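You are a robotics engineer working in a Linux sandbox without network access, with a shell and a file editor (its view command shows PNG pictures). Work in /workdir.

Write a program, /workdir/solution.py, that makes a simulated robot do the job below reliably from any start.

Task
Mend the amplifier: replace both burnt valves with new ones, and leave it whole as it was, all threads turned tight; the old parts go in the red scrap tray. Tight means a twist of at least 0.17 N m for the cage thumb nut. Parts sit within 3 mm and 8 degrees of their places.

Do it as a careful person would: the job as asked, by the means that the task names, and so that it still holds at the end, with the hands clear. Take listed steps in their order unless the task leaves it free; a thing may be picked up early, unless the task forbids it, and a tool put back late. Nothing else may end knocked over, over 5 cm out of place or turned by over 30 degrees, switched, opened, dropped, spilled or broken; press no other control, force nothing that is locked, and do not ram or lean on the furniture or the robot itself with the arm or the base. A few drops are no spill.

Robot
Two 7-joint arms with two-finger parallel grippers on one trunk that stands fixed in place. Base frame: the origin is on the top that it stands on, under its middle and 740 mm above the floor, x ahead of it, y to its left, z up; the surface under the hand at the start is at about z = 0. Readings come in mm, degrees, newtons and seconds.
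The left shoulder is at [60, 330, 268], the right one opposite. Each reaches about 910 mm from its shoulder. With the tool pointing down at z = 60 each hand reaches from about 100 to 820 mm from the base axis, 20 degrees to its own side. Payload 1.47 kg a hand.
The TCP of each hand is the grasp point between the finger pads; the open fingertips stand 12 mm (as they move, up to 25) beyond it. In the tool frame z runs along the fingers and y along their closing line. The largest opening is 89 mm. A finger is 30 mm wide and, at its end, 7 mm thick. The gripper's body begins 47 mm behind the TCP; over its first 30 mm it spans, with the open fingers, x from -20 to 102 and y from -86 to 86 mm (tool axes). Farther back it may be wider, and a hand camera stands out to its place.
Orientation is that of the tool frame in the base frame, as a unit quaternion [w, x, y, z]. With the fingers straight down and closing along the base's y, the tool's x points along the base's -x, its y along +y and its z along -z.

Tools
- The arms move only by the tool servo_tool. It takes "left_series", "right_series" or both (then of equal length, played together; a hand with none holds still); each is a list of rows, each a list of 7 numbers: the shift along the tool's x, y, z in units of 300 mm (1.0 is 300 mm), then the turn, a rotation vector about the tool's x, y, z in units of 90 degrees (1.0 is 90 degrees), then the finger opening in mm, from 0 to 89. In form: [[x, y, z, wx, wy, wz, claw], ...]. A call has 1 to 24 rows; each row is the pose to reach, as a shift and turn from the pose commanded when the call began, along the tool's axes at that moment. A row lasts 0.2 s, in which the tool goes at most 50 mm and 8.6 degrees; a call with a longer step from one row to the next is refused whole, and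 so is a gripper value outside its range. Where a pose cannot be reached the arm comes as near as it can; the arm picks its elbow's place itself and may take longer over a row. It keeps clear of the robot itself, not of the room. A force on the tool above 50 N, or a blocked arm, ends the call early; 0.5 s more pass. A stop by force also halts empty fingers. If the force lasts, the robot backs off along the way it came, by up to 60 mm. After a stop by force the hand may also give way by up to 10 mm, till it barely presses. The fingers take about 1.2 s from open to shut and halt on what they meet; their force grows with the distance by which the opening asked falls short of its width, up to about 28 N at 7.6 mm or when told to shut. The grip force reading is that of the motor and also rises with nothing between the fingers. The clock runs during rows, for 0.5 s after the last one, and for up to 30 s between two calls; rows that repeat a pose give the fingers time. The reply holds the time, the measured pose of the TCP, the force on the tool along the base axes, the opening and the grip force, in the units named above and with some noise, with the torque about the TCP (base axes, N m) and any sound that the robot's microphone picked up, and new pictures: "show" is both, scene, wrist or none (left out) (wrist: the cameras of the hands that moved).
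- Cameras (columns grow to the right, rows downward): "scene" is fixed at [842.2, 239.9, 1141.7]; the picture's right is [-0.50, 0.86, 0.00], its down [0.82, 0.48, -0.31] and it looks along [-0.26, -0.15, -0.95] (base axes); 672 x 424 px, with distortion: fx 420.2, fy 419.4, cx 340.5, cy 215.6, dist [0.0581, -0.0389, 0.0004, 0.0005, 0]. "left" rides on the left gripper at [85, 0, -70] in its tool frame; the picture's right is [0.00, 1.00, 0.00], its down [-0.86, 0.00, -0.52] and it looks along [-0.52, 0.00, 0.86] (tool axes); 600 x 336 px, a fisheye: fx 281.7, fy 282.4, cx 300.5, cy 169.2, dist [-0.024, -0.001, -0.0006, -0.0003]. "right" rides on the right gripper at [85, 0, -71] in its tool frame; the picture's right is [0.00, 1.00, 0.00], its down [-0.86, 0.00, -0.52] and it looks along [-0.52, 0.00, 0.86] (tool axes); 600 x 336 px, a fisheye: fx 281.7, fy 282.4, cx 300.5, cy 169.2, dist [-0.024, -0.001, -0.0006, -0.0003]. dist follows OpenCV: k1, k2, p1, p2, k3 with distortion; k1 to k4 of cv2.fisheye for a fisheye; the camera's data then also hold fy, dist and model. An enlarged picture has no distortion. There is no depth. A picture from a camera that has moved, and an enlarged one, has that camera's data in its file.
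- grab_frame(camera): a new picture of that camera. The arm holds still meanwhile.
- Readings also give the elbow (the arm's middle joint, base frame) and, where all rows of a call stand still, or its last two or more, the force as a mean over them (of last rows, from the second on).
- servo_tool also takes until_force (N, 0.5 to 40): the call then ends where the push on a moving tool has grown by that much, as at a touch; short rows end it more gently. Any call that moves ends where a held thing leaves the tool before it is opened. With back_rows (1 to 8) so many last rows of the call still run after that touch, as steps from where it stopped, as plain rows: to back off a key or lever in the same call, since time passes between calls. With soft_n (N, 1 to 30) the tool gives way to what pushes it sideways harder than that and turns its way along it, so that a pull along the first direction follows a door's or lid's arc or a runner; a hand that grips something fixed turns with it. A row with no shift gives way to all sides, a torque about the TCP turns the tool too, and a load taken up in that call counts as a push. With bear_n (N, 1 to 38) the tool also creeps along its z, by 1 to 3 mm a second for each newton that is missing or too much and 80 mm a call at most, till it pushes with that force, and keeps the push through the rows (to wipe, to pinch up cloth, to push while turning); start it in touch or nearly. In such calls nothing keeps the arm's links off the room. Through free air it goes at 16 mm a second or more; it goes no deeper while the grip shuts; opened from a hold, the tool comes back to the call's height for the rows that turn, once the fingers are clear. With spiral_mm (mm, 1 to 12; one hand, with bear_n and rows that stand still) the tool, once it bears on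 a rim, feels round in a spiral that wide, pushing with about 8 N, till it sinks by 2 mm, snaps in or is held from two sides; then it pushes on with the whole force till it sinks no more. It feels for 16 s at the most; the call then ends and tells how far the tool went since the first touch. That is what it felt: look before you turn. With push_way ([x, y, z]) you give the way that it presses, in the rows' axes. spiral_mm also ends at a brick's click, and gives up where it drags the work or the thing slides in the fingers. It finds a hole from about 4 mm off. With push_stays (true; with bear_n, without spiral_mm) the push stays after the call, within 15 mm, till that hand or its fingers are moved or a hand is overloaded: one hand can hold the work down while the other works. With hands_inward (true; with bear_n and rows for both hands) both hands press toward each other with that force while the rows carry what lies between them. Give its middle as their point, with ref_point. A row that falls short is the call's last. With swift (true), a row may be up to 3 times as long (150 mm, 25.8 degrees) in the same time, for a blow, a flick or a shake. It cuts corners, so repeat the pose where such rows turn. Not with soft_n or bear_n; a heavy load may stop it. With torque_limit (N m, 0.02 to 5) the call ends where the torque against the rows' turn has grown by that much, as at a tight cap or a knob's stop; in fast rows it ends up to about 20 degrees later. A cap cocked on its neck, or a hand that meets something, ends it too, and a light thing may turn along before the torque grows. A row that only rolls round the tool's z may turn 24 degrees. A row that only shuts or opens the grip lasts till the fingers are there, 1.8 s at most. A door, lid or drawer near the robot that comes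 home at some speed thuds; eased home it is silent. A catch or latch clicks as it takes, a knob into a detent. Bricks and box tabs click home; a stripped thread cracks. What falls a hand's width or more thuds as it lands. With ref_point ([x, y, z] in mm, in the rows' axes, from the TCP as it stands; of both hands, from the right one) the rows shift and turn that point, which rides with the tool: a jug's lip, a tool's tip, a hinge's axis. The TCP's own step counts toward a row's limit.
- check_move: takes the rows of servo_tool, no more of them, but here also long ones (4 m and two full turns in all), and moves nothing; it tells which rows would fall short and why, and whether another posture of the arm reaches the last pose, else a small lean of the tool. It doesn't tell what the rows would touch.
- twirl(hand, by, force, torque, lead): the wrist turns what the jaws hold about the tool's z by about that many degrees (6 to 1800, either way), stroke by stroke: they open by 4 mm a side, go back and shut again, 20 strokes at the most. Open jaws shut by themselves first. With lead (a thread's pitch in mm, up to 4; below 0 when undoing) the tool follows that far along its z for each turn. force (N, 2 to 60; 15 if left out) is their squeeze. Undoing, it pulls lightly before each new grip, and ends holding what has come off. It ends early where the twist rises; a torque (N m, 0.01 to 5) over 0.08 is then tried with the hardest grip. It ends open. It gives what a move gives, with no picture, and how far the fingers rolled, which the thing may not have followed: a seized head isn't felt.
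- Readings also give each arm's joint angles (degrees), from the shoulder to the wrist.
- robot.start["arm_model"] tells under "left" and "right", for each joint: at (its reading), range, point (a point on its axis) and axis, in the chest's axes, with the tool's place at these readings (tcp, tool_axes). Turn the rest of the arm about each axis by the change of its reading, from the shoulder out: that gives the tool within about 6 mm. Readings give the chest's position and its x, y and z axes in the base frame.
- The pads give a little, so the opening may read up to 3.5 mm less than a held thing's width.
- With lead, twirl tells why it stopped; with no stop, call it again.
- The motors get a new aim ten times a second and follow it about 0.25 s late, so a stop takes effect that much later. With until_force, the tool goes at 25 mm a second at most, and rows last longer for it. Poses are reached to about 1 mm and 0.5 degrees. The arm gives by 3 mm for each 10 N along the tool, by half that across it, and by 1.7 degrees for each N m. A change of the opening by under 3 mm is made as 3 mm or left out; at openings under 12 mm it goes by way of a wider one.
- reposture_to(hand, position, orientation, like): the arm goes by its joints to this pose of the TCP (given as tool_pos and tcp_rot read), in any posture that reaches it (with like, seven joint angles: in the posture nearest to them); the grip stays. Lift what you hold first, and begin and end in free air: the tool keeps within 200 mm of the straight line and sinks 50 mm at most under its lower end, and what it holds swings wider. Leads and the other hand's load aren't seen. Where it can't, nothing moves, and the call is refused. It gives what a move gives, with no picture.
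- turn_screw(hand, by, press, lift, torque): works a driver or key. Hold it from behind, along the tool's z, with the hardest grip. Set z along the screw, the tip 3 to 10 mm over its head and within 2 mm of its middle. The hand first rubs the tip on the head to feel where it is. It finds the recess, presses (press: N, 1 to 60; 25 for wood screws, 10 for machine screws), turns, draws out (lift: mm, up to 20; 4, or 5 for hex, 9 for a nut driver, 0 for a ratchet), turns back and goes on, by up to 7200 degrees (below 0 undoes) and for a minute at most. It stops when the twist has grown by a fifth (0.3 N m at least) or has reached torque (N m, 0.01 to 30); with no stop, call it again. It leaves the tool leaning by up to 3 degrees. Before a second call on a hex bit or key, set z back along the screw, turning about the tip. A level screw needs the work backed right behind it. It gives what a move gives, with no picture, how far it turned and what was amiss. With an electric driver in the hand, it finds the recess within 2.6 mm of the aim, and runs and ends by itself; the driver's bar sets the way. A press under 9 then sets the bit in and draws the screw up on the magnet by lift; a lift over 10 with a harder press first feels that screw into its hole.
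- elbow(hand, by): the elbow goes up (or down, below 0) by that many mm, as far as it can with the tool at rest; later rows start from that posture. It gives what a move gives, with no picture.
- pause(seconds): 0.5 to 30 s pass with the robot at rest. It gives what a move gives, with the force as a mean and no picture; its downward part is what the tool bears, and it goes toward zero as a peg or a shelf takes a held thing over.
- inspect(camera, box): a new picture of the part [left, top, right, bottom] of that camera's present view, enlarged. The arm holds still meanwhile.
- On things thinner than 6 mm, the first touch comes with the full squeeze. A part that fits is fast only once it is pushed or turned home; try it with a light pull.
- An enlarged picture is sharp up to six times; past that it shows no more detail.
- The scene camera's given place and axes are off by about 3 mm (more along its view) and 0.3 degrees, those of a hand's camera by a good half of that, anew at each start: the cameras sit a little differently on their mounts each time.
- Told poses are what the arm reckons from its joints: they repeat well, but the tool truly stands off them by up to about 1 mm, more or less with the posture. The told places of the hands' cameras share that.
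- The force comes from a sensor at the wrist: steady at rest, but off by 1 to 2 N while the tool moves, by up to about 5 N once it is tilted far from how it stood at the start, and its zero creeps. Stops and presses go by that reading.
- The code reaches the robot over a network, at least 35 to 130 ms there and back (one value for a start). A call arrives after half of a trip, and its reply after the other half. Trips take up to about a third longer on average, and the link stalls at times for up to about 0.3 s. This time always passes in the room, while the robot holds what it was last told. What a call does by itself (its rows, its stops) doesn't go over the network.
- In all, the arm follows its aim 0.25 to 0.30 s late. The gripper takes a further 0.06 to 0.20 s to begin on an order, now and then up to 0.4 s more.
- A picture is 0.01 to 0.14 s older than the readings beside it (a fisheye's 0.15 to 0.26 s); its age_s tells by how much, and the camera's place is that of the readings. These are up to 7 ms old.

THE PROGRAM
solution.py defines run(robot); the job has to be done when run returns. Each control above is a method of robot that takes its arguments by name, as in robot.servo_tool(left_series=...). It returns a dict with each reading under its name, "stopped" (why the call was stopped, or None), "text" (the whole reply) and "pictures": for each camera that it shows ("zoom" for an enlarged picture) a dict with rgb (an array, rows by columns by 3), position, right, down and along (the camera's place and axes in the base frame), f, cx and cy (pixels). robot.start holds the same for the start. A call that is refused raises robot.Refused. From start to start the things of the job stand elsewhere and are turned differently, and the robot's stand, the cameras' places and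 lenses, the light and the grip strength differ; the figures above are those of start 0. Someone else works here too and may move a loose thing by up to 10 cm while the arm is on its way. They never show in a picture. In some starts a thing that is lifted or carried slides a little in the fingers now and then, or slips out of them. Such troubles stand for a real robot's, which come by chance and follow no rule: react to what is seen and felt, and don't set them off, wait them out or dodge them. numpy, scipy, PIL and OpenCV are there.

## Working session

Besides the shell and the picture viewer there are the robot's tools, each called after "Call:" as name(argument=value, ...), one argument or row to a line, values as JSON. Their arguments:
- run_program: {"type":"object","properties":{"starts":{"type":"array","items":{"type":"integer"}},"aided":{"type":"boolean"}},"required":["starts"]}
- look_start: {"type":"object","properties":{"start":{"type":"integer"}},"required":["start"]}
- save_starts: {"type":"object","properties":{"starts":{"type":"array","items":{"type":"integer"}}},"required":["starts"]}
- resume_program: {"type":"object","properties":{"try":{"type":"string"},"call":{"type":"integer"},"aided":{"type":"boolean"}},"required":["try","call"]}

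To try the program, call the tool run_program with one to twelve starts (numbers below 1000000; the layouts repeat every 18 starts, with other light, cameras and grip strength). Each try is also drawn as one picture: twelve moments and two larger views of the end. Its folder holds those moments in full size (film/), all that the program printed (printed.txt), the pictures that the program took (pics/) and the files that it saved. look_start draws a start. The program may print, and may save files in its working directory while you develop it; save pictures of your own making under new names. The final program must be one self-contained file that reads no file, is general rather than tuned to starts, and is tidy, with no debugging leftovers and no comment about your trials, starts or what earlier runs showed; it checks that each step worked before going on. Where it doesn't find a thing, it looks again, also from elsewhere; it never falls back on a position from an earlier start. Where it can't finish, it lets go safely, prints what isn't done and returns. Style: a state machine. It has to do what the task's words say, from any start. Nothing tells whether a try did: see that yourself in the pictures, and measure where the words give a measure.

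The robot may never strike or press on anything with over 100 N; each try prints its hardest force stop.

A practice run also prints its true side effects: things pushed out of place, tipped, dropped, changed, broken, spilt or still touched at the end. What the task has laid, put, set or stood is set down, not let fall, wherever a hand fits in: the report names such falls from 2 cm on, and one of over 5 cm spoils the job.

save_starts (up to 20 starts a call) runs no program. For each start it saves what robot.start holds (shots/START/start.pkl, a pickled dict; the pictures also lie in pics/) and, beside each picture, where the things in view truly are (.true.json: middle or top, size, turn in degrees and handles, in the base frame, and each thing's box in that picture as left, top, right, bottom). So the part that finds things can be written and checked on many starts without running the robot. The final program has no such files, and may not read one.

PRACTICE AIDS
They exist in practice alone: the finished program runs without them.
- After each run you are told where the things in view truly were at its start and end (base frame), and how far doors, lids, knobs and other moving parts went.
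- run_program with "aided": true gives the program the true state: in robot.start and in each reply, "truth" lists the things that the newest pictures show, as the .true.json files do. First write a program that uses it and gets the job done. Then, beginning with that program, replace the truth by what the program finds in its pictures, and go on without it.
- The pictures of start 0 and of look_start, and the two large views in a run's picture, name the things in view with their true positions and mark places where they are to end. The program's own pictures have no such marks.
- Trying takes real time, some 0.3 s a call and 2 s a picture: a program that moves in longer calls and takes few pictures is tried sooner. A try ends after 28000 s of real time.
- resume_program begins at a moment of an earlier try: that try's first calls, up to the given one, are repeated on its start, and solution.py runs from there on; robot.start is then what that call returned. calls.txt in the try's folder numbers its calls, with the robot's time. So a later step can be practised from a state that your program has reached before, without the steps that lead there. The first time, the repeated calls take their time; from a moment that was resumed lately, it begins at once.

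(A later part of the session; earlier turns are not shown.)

```bash
cd /workdir; cat src/f_things.py src/g_room.py
```

```text
# ---------------------------------------------------------------- the things of the job
# The amplifier's frame lies on the table under the middle of the cage, x along it, the arrows toward -y.

DECK, SOCKET_TOP, STUD_TOP, TRANSFORMER_TOP = 50.0, 54.0, 153.0, 110.0
CAGE_HEIGHT, NUT_HEIGHT, BLOCK_HEIGHT, TRAY_FLOOR = 92.5, 12.0, 23.0, 3.0
POST_X, SOCKET_X, HOLE_X = 68.0, 26.0, 37.0
CAGE_TOP = DECK + CAGE_HEIGHT
LEAFLET_BOARD = Pose((0, -96, 0), turn(EX, -27.2))
NUT_ON_RIM = Pose((-NUT_HEIGHT / 2, 0, 11.8), axes_from(EX, EZ))


def cage_pattern(floor):
    top = floor + CAGE_HEIGHT
    return [(spots(both(0, 16, 32, 48), (-17, 0, 17), top) + spots(both(79), both(21), top), "red", 3),
            (spots(both(100, 115), (-15, 0, 15), top) + spots(both(0, 35, 70), both(42), top), "red", -2)]


def on_leaflet(*places):
    return [(across, -96 + 136 * z / 265, z) for across, z in places]


AMPLIFIER_PATTERN = [(spots(both(116, 139, 162), (15, 33), TRANSFORMER_TOP), "dark", 2),
                     (spots(both(0, 20, 40, 60, 70), (-62, -52), DECK), "pale", -1),
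                     (spots(both(26), [-36], DECK), "yellow", 0.3),
                     (spots(both(100, 115), (-65, -50, -35), DECK), "pale", 0.5),
                     (spots(both(139), (-28, 76), TRANSFORMER_TOP) + spots(both(186), (15, 33), TRANSFORMER_TOP)
                      + spots(both(0, 40), (45, 65), DECK), "dark", -1)]
TRAY_PATTERN = [(spots(both(0, 30, 64), both(0, 45, 89), 15), "red", 1),
                (spots(both(88), both(0, 40, 80), 15) + spots(both(0, 28, 56), both(113), 15), "red", -1)]
BLOCK_PATTERN = [(spots(both(0, 18, 50, 69), both(29), BLOCK_HEIGHT) + spots(both(0, 66), [0], BLOCK_HEIGHT),
                  "wood", 1),
                 (spots(both(0, 30, 60), both(45), BLOCK_HEIGHT) + spots(both(85), both(0, 22), BLOCK_HEIGHT),
                  "wood", -1)]
LEAFLET_PATTERN = [(on_leaflet((-42, 80), (43, 72), (85, 72), (181, 72), (-20, 50), (15, 50), (131, 44),
                               (-182, 190), (-90, 180)), "dark", 1),
                   (on_leaflet((-12, 80), (10, 80), (122, 62), (144, 62), (134, 198)), "red", 1),
                   (on_leaflet(*((x, z) for x in (-138, -40, 0, 40, 100, 165) for z in (16, 110)), (63, 72), (-65, 72)),
                    "pale", 1)]


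def nut_pattern(floor):
    top = floor + NUT_HEIGHT
    return [(ring(8, 8, top), "yellow", 1), (ring(24, 12, top), "yellow", -1)]


def amplifier_boxes(pose):
    boxes = [box(pose, both(180), (-75, 75), (0, DECK)), box(pose, both(70), (-89, -75), (12, 38))]
    for side in (-1, 1):
        boxes += [box(pose, (side * 109, side * 169), (9, 39), (DECK, TRANSFORMER_TOP)),
                  box(pose, (side * 113, side * 165), (-14, 62), (DECK, 104)),
                  box(pose, (side * 132, side * 158), (-61, -35), (DECK, 100)),
                  box(pose, (side * POST_X - 5, side * POST_X + 5), both(5), (DECK, STUD_TOP))]
    return boxes


def cage_box(pose):
    """The cage's frame lies in the middle of its lower rim."""
    return box(pose, both(84), both(26), (0, CAGE_HEIGHT))


def tray_boxes(pose):
    return [box(pose, both(75), both(100), (0, TRAY_FLOOR))] + [
        wall for side in (-1, 1) for wall in (box(pose, (side * 71, side * 75), both(100), (0, 30)),
                                              box(pose, both(75), (side * 96, side * 100), (0, 30)))]


def block_boxes(pose):
    return [box(pose, both(75), both(35), (0, BLOCK_HEIGHT))]


def leaflet_boxes(pose):
    return [box(pose * LEAFLET_BOARD, both(215), (-8, 60), (0, 305)), box(pose, both(215), (-100, 100), (0, 10))]


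def leaflet_ridge(pose):
    return box(pose * LEAFLET_BOARD, both(210), [0], [297])


def amplifier_outline(caged):
    rows = [oblong_edge(-180, 180, -75, 75, DECK, 0, 12), oblong_edge(-75, 75, -68, -47, DECK, 1),
            oblong_edge(109, 169, 9, 39, TRANSFORMER_TOP), oblong_edge(-169, -109, 9, 39, TRANSFORMER_TOP)]
    if caged:
        rows.append(oblong_edge(-84, 84, -26, 26, CAGE_TOP))
    else:
        rows += [round_edge(vec(x, 0, SOCKET_TOP), 15, 0, 20) for x in both(SOCKET_X)]
    return lambda eye: np.vstack(rows)


def socket_outline(eye):
    holes = [round_edge(8.73 * level(22.5 + 45 * k), 1.4, 1, 8) for k in range(8)]
    keyed = round_edge(np.zeros(3), 4.3, 1, 32)
    return np.vstack(holes + [keyed[keyed[:, 0] < 3.8], round_edge(np.zeros(3), 14.3, 0, 24)])


def nut_outline(eye):
    """The nut's frame lies in the middle of its lower face."""
    face, sides = NUT_HEIGHT * (eye[2] > 0), lathe_edges([(0, 11.8), (NUT_HEIGHT, 11.8)], eye)
    if abs(eye[2] - NUT_HEIGHT / 2) < 0.15 * norm(eye):
        return sides
    return np.vstack([round_edge(EZ * face, 11.7, 0, 64), round_edge(EZ * face, 3.3, 0, 24),
                      sides[np.abs(sides[:, 2] - face) > 0.1]])


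def on_edge(pose):
    """Whether a part's axis is nearer to level than to upright."""
    return abs(pose.R[2, 2]) < 0.7


def fit_loose_nut(views, near, screens):
    """The pose of a nut that lies, or stands on its rim, about at that place of a floor; or None."""
    poses = [near * flat_pose(0, 0, yaw) * NUT_ON_RIM for yaw in range(0, 180, 8)]
    shifts = np.array(spots(np.arange(-12, 13, 1.5), np.arange(-12, 13, 1.5), 0))
    merits = scan_outline(views, nut_outline, poses, shifts, 1.0, screens)
    k, j = np.unravel_index(merits.argmax(), merits.shape)
    standing = fit_outline(views, nut_outline, poses[k].moved(shifts[j]), [1, 2, 2, 5, 5, 0], screens)
    shifts = 2 * shifts
    likeliest = shifts[scan_outline(views, nut_outline, [near], shifts, 1.5, screens).argmax()]
    lying = fit_outline(views, nut_outline, near.moved(likeliest), [3, 3, 0, 0, 0, 0], screens)
    if standing.seen > 0.5 and standing.support > max(0.66, lying.support + 0.1):
        middle, axis = standing.pose(EZ * NUT_HEIGHT / 2), standing.pose.R[:, 2]
        pose = flat_pose(middle[0], middle[1], heading(axis), near.p[2]) * NUT_ON_RIM
    elif lying.seen > 0.3 and lying.support > 0.55:
        pose = lying.pose
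    else:
        return None
    inside = pose(ring(5, 12, 6) + ring(8.5, 18, 6) + ring(7, 12, 3) + ring(7, 12, 9))
    brass = [tint_of(sample(view.colours(0.15, near.p), view.project(inside)), "yellow").mean() for view in views]
    return pose if max(brass) > 0.6 else None


def stud_outline(eye):
    """The stud's frame is that of a nut that sits on it."""
    top = STUD_TOP - CAGE_TOP
    sides = lathe_edges([(0, 3), (top - 1.5, 3), (top, 2)], eye, 0, 0.6)
    return np.vstack([round_edge(EZ * top, 2, 0, 24), sides[(sides[:, 2] > 1) & (sides[:, 2] < top - 0.1)]])


def post_outline(eye):
    """The stud with the pillar under it, which shows while the cage is off."""
    pillar = lathe_edges([(-70, 4.6), (-4, 4.6)], eye, 0, 3.0)
    return np.vstack([stud_outline(eye), pillar[np.abs(pillar[:, 5]) > 0.5]])


def cage_outline(eye):
    holes = [round_edge(vec(x, 0, CAGE_HEIGHT), 3.7, 0, 24) for x in both(POST_X)]
    return np.vstack(holes + [oblong_edge(-84, 84, -26, 26, CAGE_HEIGHT, 0, 3)])


def block_outline(eye):
    return np.vstack([oblong_edge(-75, 75, -35, 35, BLOCK_HEIGHT, -1, 4)]
                     + [round_edge(vec(x, 0, BLOCK_HEIGHT), 10.5, 1, 16) for x in both(HOLE_X)])


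def tray_outline(eye):
    return oblong_edge(-75, 75, -100, 100, 30, 0, 10)


# A valve's frame lies in its middle, z toward its top, x toward its stripe.
VALVE_TIP, VALVE_BASE, VALVE_TOP = -44.0, -20.0, 44.0
STANDING_HEIGHT, SEATED_HEIGHT = 54.0, 84.0
# Heights on a valve, how far to either side, the tint and its weight.
VALVE_TINTS = [((-26, -20, -14), 10, "black", 3), ((-38,), 1, "dark", 1), ((2, 10, 18), 6, "dark", 1),
               ((10, 18, 36), 8, "black", -1), ((-56, -62), 4, "dark", -1)]


def valve_outline(eye):
    toward = unit(eye * (1, 1, 0))
    base = lathe_edges([(-30.2, 15.8), (-10.5, 15.8)], eye, 1)
    glass = lathe_edges([(-7, 14.3), (29, 14.3), (39, 12.2), (40.7, 12.1), (44.6, 6)], eye, 0, 2.0)
    rings = np.vstack([round_edge(EZ * z, r, 0, 40) for z, r in ((-10, 15.2), (27, 12.5), (40.7, 12.0))])
    rows = [base[(base[:, 2] < -10.6) | (base[:, 6:9] @ toward > -4)], glass[glass[:, 2] > -6.9],
            rings[rings[:, 6:9] @ toward > 0.3]]
    if eye[2] > VALVE_TOP + 0.3 * math.hypot(eye[0], eye[1]):
        rows.append(round_edge(EZ * 44.6, 6, 0, 24))
    if eye[2] < 0.5 * math.hypot(eye[0], eye[1]):
        spigot = lathe_edges([(-43.7, 3.4), (-40, 3.9)], eye, 1, 1.0)
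        rows.append(spigot[spigot[:, 2] < -40.5])
    return np.vstack(rows)


def resting_valve(slope, floor):
    """A valve on a floor, its base over the origin, its axis along x and raised by the slope, its own x upward."""
    R = axes_from(turn(EY, -slope) @ EX, EZ)
    rise = math.sin(math.radians(slope))
    height = max(16 * math.cos(math.radians(slope)) + 10 * max(rise, 0), 24 * rise + 4)
    return Pose(EZ * (floor + height) - R[:, 2] * VALVE_BASE, R)


def base_pattern(floor):
    """The black base of a valve that rests on that floor."""
    return [(ring(4, 4, floor + 18) + ring(10, 8, floor + 18), "black", 2), (ring(30, 12, floor + 18), "black", -1)]


def valve_colours(views, pose, heights, half_width, screens=()):
    """The colours that show across a valve at these heights."""
    colours = []
    for view in views:
        side = unit(np.cross(pose.R[:, 2], view.pose.p - pose.p))
        points = pose(np.outer(heights, EZ))[:, None] + np.outer(np.linspace(-half_width, half_width, 5), side)
        uv, seen = view.sees(points, screens)
        colours.append(sample(view.colours(1.2, pose.p), uv[seen]))
    return np.vstack(colours)


def valve_likeness(views, pose, screens):
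    """How well the tints on a fitted valve suit it, from -1 to 1."""
    total = 0.0
    for heights, half_width, tint, weight in VALVE_TINTS:
        matches = 2 * tint_of(valve_colours(views, pose, heights, half_width, screens), tint) - 1
        total += weight * matches.sum() / max(len(matches), 1)
    return total / sum(abs(weight) for *_, weight in VALVE_TINTS)


def looks_burnt(views, pose):
    """Whether a valve's glass is brown."""
    r, g, b = valve_colours(views, pose, (0, 6, 12, 18, 24), 10).T + 0.03
    return bool(np.count_nonzero((r - b) / g > 0.3) > 0.55 * len(g))


def fit_loose_valve(views, near, screens):
    """The pose of a valve that lies or leans, clear of the screens, with its base about over that point; or None."""
    poses = [flat_pose(near[0], near[1], yaw) * resting_valve(slope, near[2])
             for slope, step in ((-2, 8), (20, 10), (38, 12), (54, 15)) for yaw in range(0, 360, step)]
    shifts = np.array(spots(np.arange(-15, 16, 2.5), np.arange(-15, 16, 2.5), 0))
    spine = np.outer((-28, -12, 0, 15, 30), EZ)
    merits = scan_outline(views, valve_outline, poses, shifts, 1.5, screens)
    merits -= distance_to(screens, np.array([pose(spine) for pose in poses])[:, None] + shifts[:, None]).min(-1) < 0
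    guesses, results = [], []
    for k in np.argsort(-merits.max(1)):
        if len(guesses) < 6 and all(angle_between(poses[k].R[:, 2], other.R[:, 2]) > 22 for other in guesses):
            guesses.append(poses[k].moved(shifts[merits[k].argmax()]))
    for guess in guesses:
        fit = fit_outline(views, valve_outline, guess, [3, 3, 3, 7, 7, 0], screens)
        if fit.support > 0.52 and fit.seen > 0.35 and distance_to(screens, fit.pose(spine)).min() > 5:
            results.append((fit.support + 0.4 * valve_likeness(views, fit.pose, screens), fit.pose))
    merit, pose = max(results, key=lambda result: result[0], default=(0, None))
    return pose if merit > 0.55 else None


def stripe_turned(views, pose, screens=()):
    """The valve's pose with its x toward the stripe, and how clearly the stripe shows."""
    angles = np.arange(0, 360, 2)
    radial = np.array([level(angle) for angle in angles])
    heights = np.r_[np.arange(-28, -11, 2), np.arange(-6, 25, 3)]
    points = pose(radial[:, None] * np.where(heights < -10, 16.2, 15.0)[:, None] + np.outer(heights, EZ))
    found, looked = np.zeros(len(angles)), np.full(len(angles), 4.0)
    for view in views:
        uv, seen = view.sees(points, screens)
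        facing = ramp(radial @ unit(pose.inverse()(view.pose.p) * (1, 1, 0)), 0.25, 0.5)[:, None] * seen
        found += (tint_of(sample(view.colours(0.3, pose.p), uv), "yellow") * facing).sum(1)
        looked += facing.sum(1)
    share = found / looked
    inner, outer = (ndimage.uniform_filter1d(share, width, mode="wrap") for width in (7, 21))
    peak = int(np.argmax(inner - outer))
    near = np.arange(peak - 7, peak + 8)
    weights = np.maximum(share[near % len(angles)] - 0.3 * inner[peak], 1e-6)
    return pose * flat_pose(0, 0, 2 * np.average(near, weights=weights)), 1.5 * (inner - outer)[peak]


# ---------------------------------------------------------------- the table's state, and room to move in

FLOOR_STEP = 6.0
EXTENTS = {"nut": (both(12.5), both(12.5), (0, NUT_HEIGHT)),
           "cage": (both(84), both(26), (0, CAGE_HEIGHT)),
           "valve": (both(14), both(14), (VALVE_TIP, VALVE_TOP))}
# For each kind of part: its outline, and the height and radius of a ball that holds what shows of it.
LOOKS = {"nut": (nut_outline, NUT_HEIGHT, 26), "cage": (cage_outline, CAGE_HEIGHT, 95), "valve": (valve_outline, 0, 48)}
PATTERNS = {"nut": (nut_pattern, [0]), "cage": (cage_pattern, np.arange(0, 180, 4)), "valve": (base_pattern, [0])}
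ON_SEAT = ("fitted", "started", "mended")


class Part:
    """A nut, the cage or a valve.

    Its state is fitted (on its seat, to come off), held, loose, stray (a nut on top of something), standing (a valve
    on end), missing, lost, scrapped, started (on its seat, not yet fast) or mended (on its seat for good). rise is how
    far it stands above its seat, pose where it was last known to be, hold its pose in the frame of the tool."""

    def __init__(self, kind, name, state, seat=None):
        self.kind, self.name, self.state, self.seat = kind, name, state, seat
        self.pose = self.hold = self.width = None
        self.rise, self.misses, self.rolls = 0.0, 0, 0

    def box(self, pose):
        return box(pose, *EXTENTS[self.kind])

    def points(self, pose):
        _, low, high = self.box(pose)
        return pose(low + (high - low) * BOX_LATTICE)


class Room:
    """Where everything stands."""

    def __init__(self):
        self.amplifier = self.tray = self.block = self.leaflet = None
        self.floor = self.floor_cells = None
        self.posts = [flat_pose(x, 0, 0, CAGE_TOP) for x in both(POST_X)]
        self.nuts = [Part("nut", "thumb nut", "fitted", seat) for seat in self.posts]
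        self.cage = Part("cage", "cage", "fitted", flat_pose(0, 0, 0, DECK))
        self.sockets = [flat_pose(x, 0, -90, SEATED_HEIGHT) for x in both(SOCKET_X)]
        self.burnt = [Part("valve", "burnt valve", "fitted", seat) for seat in self.sockets]
        self.new = [Part("valve", "new valve", "missing") for _ in self.sockets]
        self.parts = self.nuts + [self.cage] + self.burnt + self.new

    def where(self, part):
        """The pose of a part that is in no hand, or None."""
        if part.state in ON_SEAT:
            return self.amplifier and (self.amplifier * part.seat).moved(EZ * part.rise)
        return None if part.state in ("held", "missing", "lost") else part.pose

    def free_seats(self, part):
        """The empty seats that would take the part."""
        seats = {"nut": self.posts, "cage": [self.cage.seat], "valve": self.sockets}[part.kind]
        taken = [other.seat for other in self.parts if other.state in ON_SEAT]
        return [seat for seat in seats if seat not in taken]

    def in_tray(self, point):
        return bool(np.all(np.abs(self.tray.inverse()(point)[:2]) < (66, 91)))

    def part_boxes(self, without=None):
        return [part.box(self.where(part)) for part in self.parts if part is not without and self.where(part)]

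    def boxes(self, without=None):
        things = ((self.amplifier, amplifier_boxes), (self.tray, tray_boxes), (self.block, block_boxes),
                  (self.leaflet, leaflet_boxes))
        return [item for pose, shape in things if pose for item in shape(pose)] + self.part_boxes(without)

    def boxes_above(self, height, without=None):
        return [item for item in self.boxes(without) if max(item[0](np.array(item[1:]))[:, 2]) > height]

    def clearance(self, poses, points, without=None):
        """For each tool pose, how near its points come to a thing or the table."""
        world = np.array([pose(points) for pose in poses])
        low, high = world.min((0, 1)), world.max((0, 1))
        middle = ((low + high) / 2)[None]
        near = [item for item in self.boxes(without) if distance_to([item], middle)[0] < norm(high - low) / 2 + 40]
        return np.minimum(distance_to(near, world), world[..., 2]).min(1)

    def furnish(self, views):
        """Finds the amplifier, the tray, the valve block and the leaflet. Tells whether all were found."""
        plan, caged = Plan(views, (520, 0), (320, 600), 6.0), self.cage.state in ON_SEAT
        self.leaflet = Plan(views, (300, 0), (220, 450), 6.0).locate(LEAFLET_PATTERN, np.arange(40, 140, 3))[0][1]
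        cage = cage_pattern(DECK) if caged else []
        things = (("amplifier", AMPLIFIER_PATTERN + cage, 360, amplifier_outline(caged)),
                  ("tray", TRAY_PATTERN, 180, tray_outline), ("block", BLOCK_PATTERN, 180, block_outline))
        for name, pattern, yaws, outline in things:
            found, known = [], getattr(self, name)
            for merit, guess in plan.locate(pattern, np.arange(0, yaws, 4), 2, 100) + [(0.6, known)] * bool(known):
                near = seek_outline(views[-4:], outline, guess, 42, 6, 3.0)
                fits = [fit_outline([view], outline, near, [5, 5, 0, 0, 0, 2], fine=1.0) for view in views[-4:]]
                shares = [fit.support * fit.seen for fit in fits]
                if merit > 0.2 and max(shares) > 0.4:
                    middle = np.median([fit.pose.p for fit, share in zip(fits, shares) if share > 0.4], 0)
                    found.append((merit + sum(shares) / 2, Pose(middle, fits[np.argmax(shares)].pose.R)))
            if not found:
                return False
            setattr(self, name, max(found, key=lambda place: place[0])[1])
        return True

    def map_floor(self, views):
        """Notes where bare table shows between the things that stand on it."""
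        plan = Plan(views, (500, 0), (400, 650), FLOOR_STEP, self.boxes())
        match, seen = plan.tints(0.0, "table")
        bare = ndimage.binary_closing((match * seen).sum(0) > 0.4 * seen.sum(0), iterations=1)
        cells = plan.cells(0.0)
        corners = [pose(low + (high - low) * BOX_LATTICE) for pose, low, high in self.boxes()]
        corners = np.vstack(corners + [[(60, 330, 0), (60, -330, 0)]])[:, :2]
        between = spatial.Delaunay(corners).find_simplex(cells[..., :2]) >= 0
        self.floor, self.floor_cells = bare & ndimage.binary_dilation(between, iterations=5), cells

    def vacate(self, part, pose):
        """Notes that a part has left that place."""
        self.floor |= distance_to([part.box(pose)], self.floor_cells + EZ * 10) < 25

    def floor_room(self, reserved=()):
        """A function that tells how far bare table reaches round each of some points."""
        bare, corner = self.floor.copy(), self.floor_cells[0, 0]
        for lift in (3, 25):
            bare &= distance_to(self.boxes() + list(reserved), self.floor_cells + EZ * lift) > FLOOR_STEP / 2
        room = ndimage.distance_transform_edt(np.pad(bare, 1))[1:-1, 1:-1] * FLOOR_STEP
        return lambda at: ndimage.map_coordinates(room, np.moveaxis(at - corner, -1, 0)[:2] / FLOOR_STEP, order=1)

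    def floor_under(self, point):
        """The height of the level surface on which a thing with its middle there rests."""
        floors = [floor for floor in (TRAY_FLOOR, BLOCK_HEIGHT, DECK, TRANSFORMER_TOP, CAGE_TOP)
                  if floor < point[2] - 5 and self.bears(vec(point[0], point[1], floor))]
        return max(floors, default=0.0)

    def bears(self, point):
        """Whether that point lies on an open, level surface."""
        things = self.boxes(self.cage) if self.cage.state not in ON_SEAT else self.boxes()
        below, above = distance_to(things, np.array([point - EZ, point + 1.2 * EZ]))
        return above > 0 and (point[2] == 0 or below < 0)

    def likely_places(self, kind, views, centre, half):
        """Where the views may show a loose part of that kind, the likeliest first: poses on the floors under them."""
        pattern, yaws = PATTERNS[kind]
        places = []
        for floor in (0.0,) if kind == "cage" else (0.0, TRAY_FLOOR, BLOCK_HEIGHT, DECK, TRANSFORMER_TOP, CAGE_TOP):
            plan = Plan(views, centre, half, 3.0 if kind == "nut" else 4.0, self.boxes_above(max(floor + 5, 35)))
            for merit, pose in plan.locate(pattern(floor), yaws, 20, 30):
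                place = pose.moved(EZ * floor)
                if merit > 0.1 and self.bears(place.p) and distance_to(self.boxes(), place(EZ * 16)[None])[0] > 7:
                    far, high = max(0, norm(pose.p - plan.centre) - 120), floor > BLOCK_HEIGHT
                    places.append((merit - far / 600 - 0.25 * high, place))
        return [pose for _, pose in sorted(places, key=lambda place: -place[0])]


def valve_grips(valve):
    """Ways to take a valve that lies or leans: (cost, use, tool pose, the valve's width there).

    The use is passing for a firm grip that leaves the top free for the other hand, else firm or pinch."""
    upright = Pose(valve.p, axes_from(valve.R[:, 2], EZ))
    slope = 90 - angle_between(valve.R[:, 2], EZ)
    pitches = (0,) if slope < 10 else (slope, slope - 15, slope + 15, slope - 30)
    grips = []
    for along, tilt, depth, pitch, side in itertools.product((-22, -18, -14, -6, 4, 12, 20), range(-32, 33, 8),
                                                             (12, 9, 6, 3, 0), pitches, (1, -1)):
        width = 32 if along < 0 else 29
        axes = turn(EZ, tilt) @ turn(EY, -pitch) @ axes_from(-EX, -side * EZ)
        tool = upright * Pose(EZ * along, axes).advanced(depth - fingertip(width))
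        use = "pinch" if depth < 6 else "passing" if side > 0 and pitch == 0 and along <= -14 else "firm"
        cost = abs(tilt) / 12 + (12 - depth) / 3 + abs(along + 18) / 8 + abs(pitch - slope) / 15
        grips.append((cost, use, tool, width))
    return grips
```

```bash
cd /workdir; cat src/e22.py; cat mock.py; cat mocks.sh; cat t57.py; cat src/dev.py
```

```text
def run(robot):
    link = Link(robot); arm = Arm(link, "left"); right = Arm(link, "right")
    def truth(tag):
        t = [t for t in robot.grab_frame(camera="scene")["truth"] + robot.grab_frame(camera="left")["truth"] if t["name"] == "valve cage"]
        print(tag, arm.pose.p, "F", arm.force, t and (t[0]["centre"], t[0]["yaw"], t[0]["tilt"]))
        return t and t[0]
    right.go(right.aim.moved(vec(0, -120, 0)))
    GAPE = 70
    mid, mouth = vec(331, -220, 0), 65
    press = lambda mid, mouth: Pose(mid + EZ * 52, pointing_down(mouth)).advanced(-fingertip(GAPE))
    tool = press(mid, mouth)
    arm.go(Pose(tool.p + EZ * 180, tool.R), claw=GAPE); arm.go(tool.moved(EZ * 12), step=25)
    print(arm.go(tool.moved(-EZ * 5), step=3, until_force=2)); truth("touch")
    mid, mouth = vec(370, -270, 0), 20
    goal = press(mid, mouth); goal = Pose((*goal.p[:2], arm.aim.p[2]), goal.R)
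    print(arm.go(goal, step=6, twist=4, rest=1, bear_n=5)); truth("dragged")
    arm.go(arm.aim.moved(EZ * 12), step=4); t = truth("lifted")
    mid, mouth = vec(*t["centre"][:2], 0), t["yaw"] - 90 if abs(wrap(t["yaw"] - 90 - mouth)) < 90 else t["yaw"] + 90
    out, D = level(mouth), 8
    def at(theta):
        c, s = math.cos(math.radians(theta)), math.sin(math.radians(theta))
        corner = mid + out * (46 - D * c + 52 * s) + EZ * (D * s + 52 * c)
        R = turn(level(mouth + 90), 10) @ pointing_down(mouth)
        return Pose(corner, R) * Pose((PAD_HALF, 0, -fingertip(GAPE)), np.eye(3))
    print("axes", at(0).R.round(2))
    arm.go(at(0).moved(EZ * 12)); print(arm.go(at(0).moved(-EZ * 4), step=3, until_force=2)); truth("touch")
    for a, b in ((0, 25), (25, 50), (50, 75)):
        shift = arm.aim.p - at(a).p
        print(arm.play([(at(th).moved(shift), GAPE) for th in range(a + 5, b + 1, 5)], bear_n=3)); truth(b)
    arm.go(arm.aim.moved(out * 25 + EZ * 3), step=3); truth("out")
    arm.go(arm.aim.moved(out * 15 + EZ * 120), step=20); truth("up")
"""Kinematic dry run: no physics, fits succeed at their guess."""
import sys
import lab
from lab import *
G=vars(lab)
class Mock:
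    def __init__(s,n):
        s.start,s.V,s.T=start(n); s.now=dict(s.start); s.t=0; s.width={'left':0,'right':0}; s.calls=0
        arms=arms_of(s.start); s.chain={h:a.chain for h,a in arms.items()}; s.aim={h:a.pose for h,a in arms.items()}; s.worst=[]
    def servo_tool(s,**k):
        h='left' if 'left_series' in k else 'right'; base=s.aim[h]; j=np.array(s.now[h+'_joint angles']); last=np.zeros(7); s.calls+=1
        assert 1<=len(k[h+'_series'])<=24
        for r in k[h+'_series']:
            r=np.array(r); f=3 if k.get('swift') else 1
            d=norm(r[:3]-last[:3])*300; a=norm(rotvec(from_rotvec(last[3:6]*90).T@from_rotvec(r[3:6]*90)))
            pure=d<1e-3 and norm(r[3:5]-last[3:5])<1e-4
            assert d<=50*f and a<=(24 if pure and f==1 else 8.6*f),(d,a,k.keys()); last=r
            assert 0<=r[6]<=89
            p=base*Pose(r[:3]*300,from_rotvec(r[3:6]*90)); q=s.chain[h].solve(p,j,0.5)
            if q is None or abs(q[6])>178: s.worst.append((s.calls,h,p.p.round()))
            if q is not None: j=q
            s.t+=0.2
        s.aim[h]=p; x,y,z,w=Rotation.from_matrix(p.R).as_quat(); s.t+=.6
        if r[6]>s.width[h]: s.width[h]=0
        s.now.update({h+'_tool_pos':list(p.p),h+'_tcp_rot':[w,x,y,z],h+'_joint angles':list(j),h+'_opening':max(r[6],s.width[h]),'time_s':s.t})
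        tight='torque_limit' in k and JOB.part.rise<0.9
        s.now[h+'_wrist_torque']=[0,0,-.3*tight]
        return dict(s.now,stopped='torque' if tight else None,text='heard: snap' if 'until_force' not in k and JOB.part in JOB.room.new and p.p[2]<117 else '')
    def reposture_to(s,hand,position,orientation,like):
        json.dumps([position,orientation,like]); s.reps=getattr(s,'reps',0)+1
        s.now[hand+'_joint angles']=list(s.chain[hand].solve(s.aim[hand],like,upright=True)); s.t+=2; return dict(s.now,text='',stopped=None)
    def inspect(s,camera,box): return dict(s.now,text='',pictures={'zoom':s.start['pictures'][camera]})
    def grab_frame(s,camera): return dict(s.now,text='',pictures={camera:s.start['pictures'][camera]})
real_fit=fit_outline
G['fit_outline']=lambda views,outline,pose,*a,**k: Fit(pose,0.8,1.0)
G['seek_outline']=lambda views,outline,pose,*a: pose
G['mount_error']=lambda *a: vec(.01,0,0)
G['stripe_turned']=lambda v,p,s: (p*flat_pose(0,0,-90 if abs(p.R[2,2])>.9 else np.random.uniform(-180,180)),.3)
_take=Hand.close_on
def take(self,part,tool,width,leeway=3.5):
    self.link.robot.width[self.side]=0; self._w=width; g=self.grip
    def grip(c,rest=0): self.link.robot.width[self.side]=width; return g(c,rest)
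    self.grip=grip; _take(self,part,tool,width,leeway); del self.grip
Hand.close_on=take
_grip=Arm.play
def play(self,steps,**k):
    if steps and steps[-1][1]<11.5: self.link.robot.width[self.side]=24.8
    return _grip(self,steps,**k)
Hand.play=play
def feel(self,goal,force,step=5):
    who=sys._getframe(1).f_code.co_name
    up={'set_down':10,'roll_away':4,'lower_onto':4+(6 if self.load and self.load.kind=='nut' else 0)}.get(who,0)
    self.go(goal.moved(EZ*up),step=5); return up>0
Hand.feel=feel
_furn=Room.furnish; _map=Room.map_floor
def furnish(self,views):
    T=JOB.link.robot.T; V=list(JOB.link.robot.V.values()); _furn(self,V)
    c=tr(T,'valve cage')[0]; self.amplifier=flat_pose(*c['centre'][:2],c['yaw']); return True
Room.furnish=furnish; Room.map_floor=lambda self,v:_map(self,list(JOB.link.robot.V.values()))
def search_block(self):
    self.left.go_home(); self.right.look(self.room.block.p,300,400,100); self.right.calibrate(block_outline,self.room.block,23,130,240)
    for v,t in zip(self.room.new,tr(self.link.robot.T,'new valve')):
        c=np.array(t['centre'],float)
        if t['tilt']==0: v.state,v.pose='standing',flat_pose(*c[:2],t['yaw'],54)
        else:
            v.state='loose'; slope=90-t['tilt'] if t['tilt']<80 else -2
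            ps=[Pose(c,(flat_pose(0,0,t['yaw']+a)*resting_valve(slope,0)).R) for a in (FLIP*90,0,180,45,135,125)]
            v.pose=next((p for p in ps if distance_to(self.room.boxes(v),p(np.outer([-28,0,28],EZ))).min()>11),ps[0])
    return 'choose'
Job.search_block=search_block
def see_loose(self,part,near,swings):
    assert len(self.look_round(near(EZ*18),95,230,swings))==2; return part.pose
Hand.see_loose=see_loose
Job.check_tray=lambda self:(self.see_tray(),'choose')[1]
Mock.Refused=type('Refused',(Exception,),{})
FLIP=1
if __name__=='__main__':
  for n in [int(a) for a in sys.argv[1:]]:
    t0=time.time(); np.random.seed(n); FLIP=1 if n<18 else -1; robot=Mock(n); JOB=job=Job(robot); state='survey'; seq=[]
    while state:
        t1=time.time()
        if state not in('choose','use_load'): seq.append(state)
        if state=='fetch_part': seq[-1]+=str(job.part.pose.p[:2].round().astype(int).tolist())
        state=job.step(state)
        if time.time()-t1>8: seq[-1]+=f'<{time.time()-t1:.0f}s>'
        if job.setbacks: print([(v.state,v.pose.p.round(),v.pose.R[:,2].round(2)) for v in job.room.new if v.pose], job.room.block.p, job.room.block.yaw); break
    print(n,'OK' if not job.setbacks else 'FAIL',f'sim {robot.t:.0f}s calls {robot.calls}+{getattr(robot,"reps",0)} cpu {time.time()-t0:.0f}s',' '.join(s for s in seq if '<' in s or '[' in s or s in('set_aside','roll_away')),seq[-1],robot.worst[:2],flush=True)
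#!/bin/bash
cd /workdir; python3 mock.py $(seq 0 17) > m_a.txt 2>&1 & 
cd /workdir; python3 mock.py $(seq 18 35) > m_b.txt 2>&1; wait
cat m_a.txt m_b.txt | grep -v "is mended" | grep -v "OK.*report \[\]$" | cut -c1-250; echo "ok: $(cat m_a.txt m_b.txt | grep -c 'OK.*report \[\]$')"; grep -h "set_aside\|<" m_a.txt m_b.txt | cut -c1-90
import mock, pickle
from mock import *
st=pickle.load(open('runs/043_start190/state.pkl','rb'))
robot=Mock(10); mock.JOB=job=Job(robot); room=job.room; job.step('survey')
room.amplifier=flat_pose(497,79,68); room.leaflet=flat_pose(*room.leaflet.p[:2],room.leaflet.yaw); print(room.leaflet.p,room.leaflet.yaw)
room.cage.state='missing'
job.link.latest.update({k:v for k,v in st.items() if k.startswith(('left','right'))})
for h in job.hands: h.aim=h.pose
h=job.left; print(h.pose.p,h.pose.yaw,h.joints,h.arm_room(h.joints,h.obstacles()))
skin=h.skin(89); obstacles=h.obstacles(); goal=h.home
for height in (0,150,200,250,300,370):
    raised=[pose.moved(EZ*(height-pose.p[2])) for pose in (h.aim,goal) if pose.p[2]<height-10]
    poses,joints=[h.aim],h.joints; why='ok'
    for station in raised+[goal]:
        c=h.course(station,poses[-1],joints,obstacles)
        if c is None: why=f'course to {station.p.round()} fails; without obstacles: {h.course(station,poses[-1],joints) is not None}'; break
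        poses,joints=poses+c[0]+c[0][-1:],c[1]
    else:
        other=h.other.shape(); world=np.array([p(skin) for p in poses])
        why=f'clear {h.is_clear(poses,skin)} other gap {distance_to(other,world).min(1).round()[:8]} yaws {[round(p.yaw) for p in poses[:8]]}'
    print(height,why)
poses=[h.aim]+h.course(goal,h.aim,h.joints,obstacles)[0]
poses=[a.toward(b,s) for a,b in zip(poses,poses[1:]) for s in (0,.33,.67)]+poses[-1:]
world=np.array([p(skin) for p in poses])
print('room',room.clearance(poses,skin).round()[:14]); print('other',distance_to(h.other.shape(),world).min(1).round()[:14]); print('h',world[...,2].min(1).round()[:14])
for k,b in enumerate(h.other.shape()): print(k,distance_to([b],world).min(1).round()[:6])
print(np.linalg.norm((world-world[0])[...,:2],axis=-1).max(1).round()[:6])


# ---- development only
import time, pickle, os, json, sys, glob, io, traceback
_call = Link.call
def note(*a):
    with open('trace.txt', 'a') as f: print(*a, file=f)
def _traced(self, control, **k):
    t = time.time()
    r = _call(self, control, **k)
    self.n = getattr(self, 'n', 0) + 1
    hs = [h for h in HANDS if h + '_series' in k or k.get('hand') == h]
    s = f"#{self.n} t={self.latest['time_s']:.1f} ({time.time()-t:.0f}r) {control[:5]}"
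    for h in hs:
        L = self.latest
        s += f" {h[0]}[{len(k.get(h+'_series',[]))}] {L[h+'_tool_pos']} F{L[h+'_wrist_force']} T{L[h+'_wrist_torque']} op {L[h+'_opening']}/{L[h+'_grip_force']} j{[round(L[h+'_joint angles'][i]) for i in (0,1,2,6)]}".replace(', ', ',')
    s += ''.join(f' {a}={b}' for a, b in k.items() if a in ('until_force', 'bear_n', 'spiral_mm', 'torque_limit'))
    ex = [l[:260] for l in r['text'].split('\n') if l and not l.startswith(('left_', 'right_', 'chest', 'time_s', 'left joints', 'right joints', 'truth'))]
    if control in ('inspect', 'grab_frame'):
        key = 'zoom' if control == 'inspect' else k['camera']
        s += ' ' + k['camera']; ex = []
        pickle.dump({'pic': r['pictures'][key], 'camera': k['camera'], 'error': {h: a.camera.error for h, a in JOB[0].scene.arms.items()},
                     'state': {a: b for a, b in self.latest.items() if a not in ('pictures', 'arm_model')}}, open(f'p{self.n:03d}.pkl', 'wb'))
    note(s, *[e.replace('the force on the tool changed by as much as was asked; the commanded pose now lies on the row\'s line, as far along as the tool got', 'FORCE') for e in ex])
    return r
Link.call = _traced
JOB = []
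def P(p): return f"{p.p.round(1).tolist()} yaw {p.yaw:.1f} z{p.R[:,2].round(3).tolist()}".replace(', ', ',')
_fit = fit_outline
def fit_outline(views, outline, pose, slack, *a, **k):
    f = _fit(views, outline, pose, slack, *a, **k)
    who = sys._getframe(1).f_code.co_name
    if who not in ('fit_loose_valve', '<genexpr>'):
        note(f"     fit {who} {outline.__name__} sup {f.support:.2f} seen {f.seen:.2f} moved {(f.pose.p-pose.p).round(1).tolist()} {pose.gap(f.pose)[1]:.1f}deg -> {P(f.pose)}")
    return f
def _logged(name, show):
    inner = globals()[name]
    def outer(*a, **k):
        r = inner(*a, **k); note('     ', name, show(r)); return r
    globals()[name] = outer
_logged('mount_error', lambda r: None if r is None else r.round(2))
_logged('stripe_turned', lambda r: f"{P(r[0])} clarity {r[1]:.2f}")
_logged('fit_loose_valve', lambda r: '0.00 None' if r is None else f"1.00 {P(r)}")
_logged('looks_burnt', str)
_likely = Room.likely_places
def _likely2(self, *a):
    r = _likely(self, *a); note('      likely', a[0], [p.p.round().astype(int).tolist() for p in r[:8]]); return r
Room.likely_places = _likely2
class _Pick(pickle.Pickler):
    def persistent_id(self, o): return 'robot' if o is JOB[0].link.robot else None
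    def reducer_override(self, o):
        if isinstance(o, type) and o.__name__ in ('Job', 'Link', 'Room', 'Hand', 'Part', 'Pose', 'Camera', 'View', 'Kinematics'):
            return eval, (f"__import__('builtins').LIB['{o.__name__}']",)
        return NotImplemented
def load_job(path, robot):
    import builtins; builtins.LIB = globals()
    class U(pickle.Unpickler):
        def persistent_load(self, i): return robot
    return U(open(path, 'rb')).load()
_step = Job.step
def _stepped(self, state):
    JOB[:] = [self]
    if state not in ('choose', 'use_load'):
        n = getattr(self.link, 'n', 0)
        for v in [self.scene.lens, self.left.camera.lens, self.right.camera.lens]: v.blurred = {}
        _Pick(open(f'ck_{n:03d}_{state}.pkl', 'wb')).dump((self, state))
        note(f'== {state} (call {n}) real {time.time()-T0:.0f}s', [p.state for p in self.room.parts])
        tr = [(t['name'][:9], t.get('centre'), t['yaw'], t.get('tilt')) for t in self.link.latest.get('truth', []) if t['name'] in ('new valve', 'cage thumb nut', 'valve cage', 'burnt valve', 'valve block')]
        if tr: note('     truth', str(tr).replace('.0', '').replace(', ', ','))
    if state in STOP_AT and getattr(self.link, 'n', 0) > N0[0]: print('stopping at', state); return None
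    k = sum(self.setbacks.values())
    nxt = _step(self, state)
    if sum(self.setbacks.values()) > k:
        note('!! SETBACK', state)
        if sum(self.setbacks.values()) - N0[1] >= MAX_SETBACKS: return None
    return nxt
Job.step = _stepped
T0 = time.time(); STOP_AT = (); RESUME = None; MAX_SETBACKS = 1; N0 = [0, 0]
_run = run
def run(robot):
    if not RESUME:
        pickle.dump(dict(robot.start), open('start.pkl', 'wb'))
        job, state = Job(robot), 'survey'
        while state:
            state = job.step(state); state = globals().get('HOOK', lambda j, s: s)(job, state)
        return
    job, state = load_job(glob.glob('/workdir/runs/' + RESUME + '*')[0], robot)
    job.link.snaps = 0; job.link.latest.update(robot.start); N0[:] = job.link.n, sum(job.setbacks.values()); JOB[:] = [job]
    state = globals().get('FIX', lambda j, s: s)(job, state)
    while state:
        state = job.step(state); state = globals().get('HOOK', lambda j, s: s)(job, state)
```

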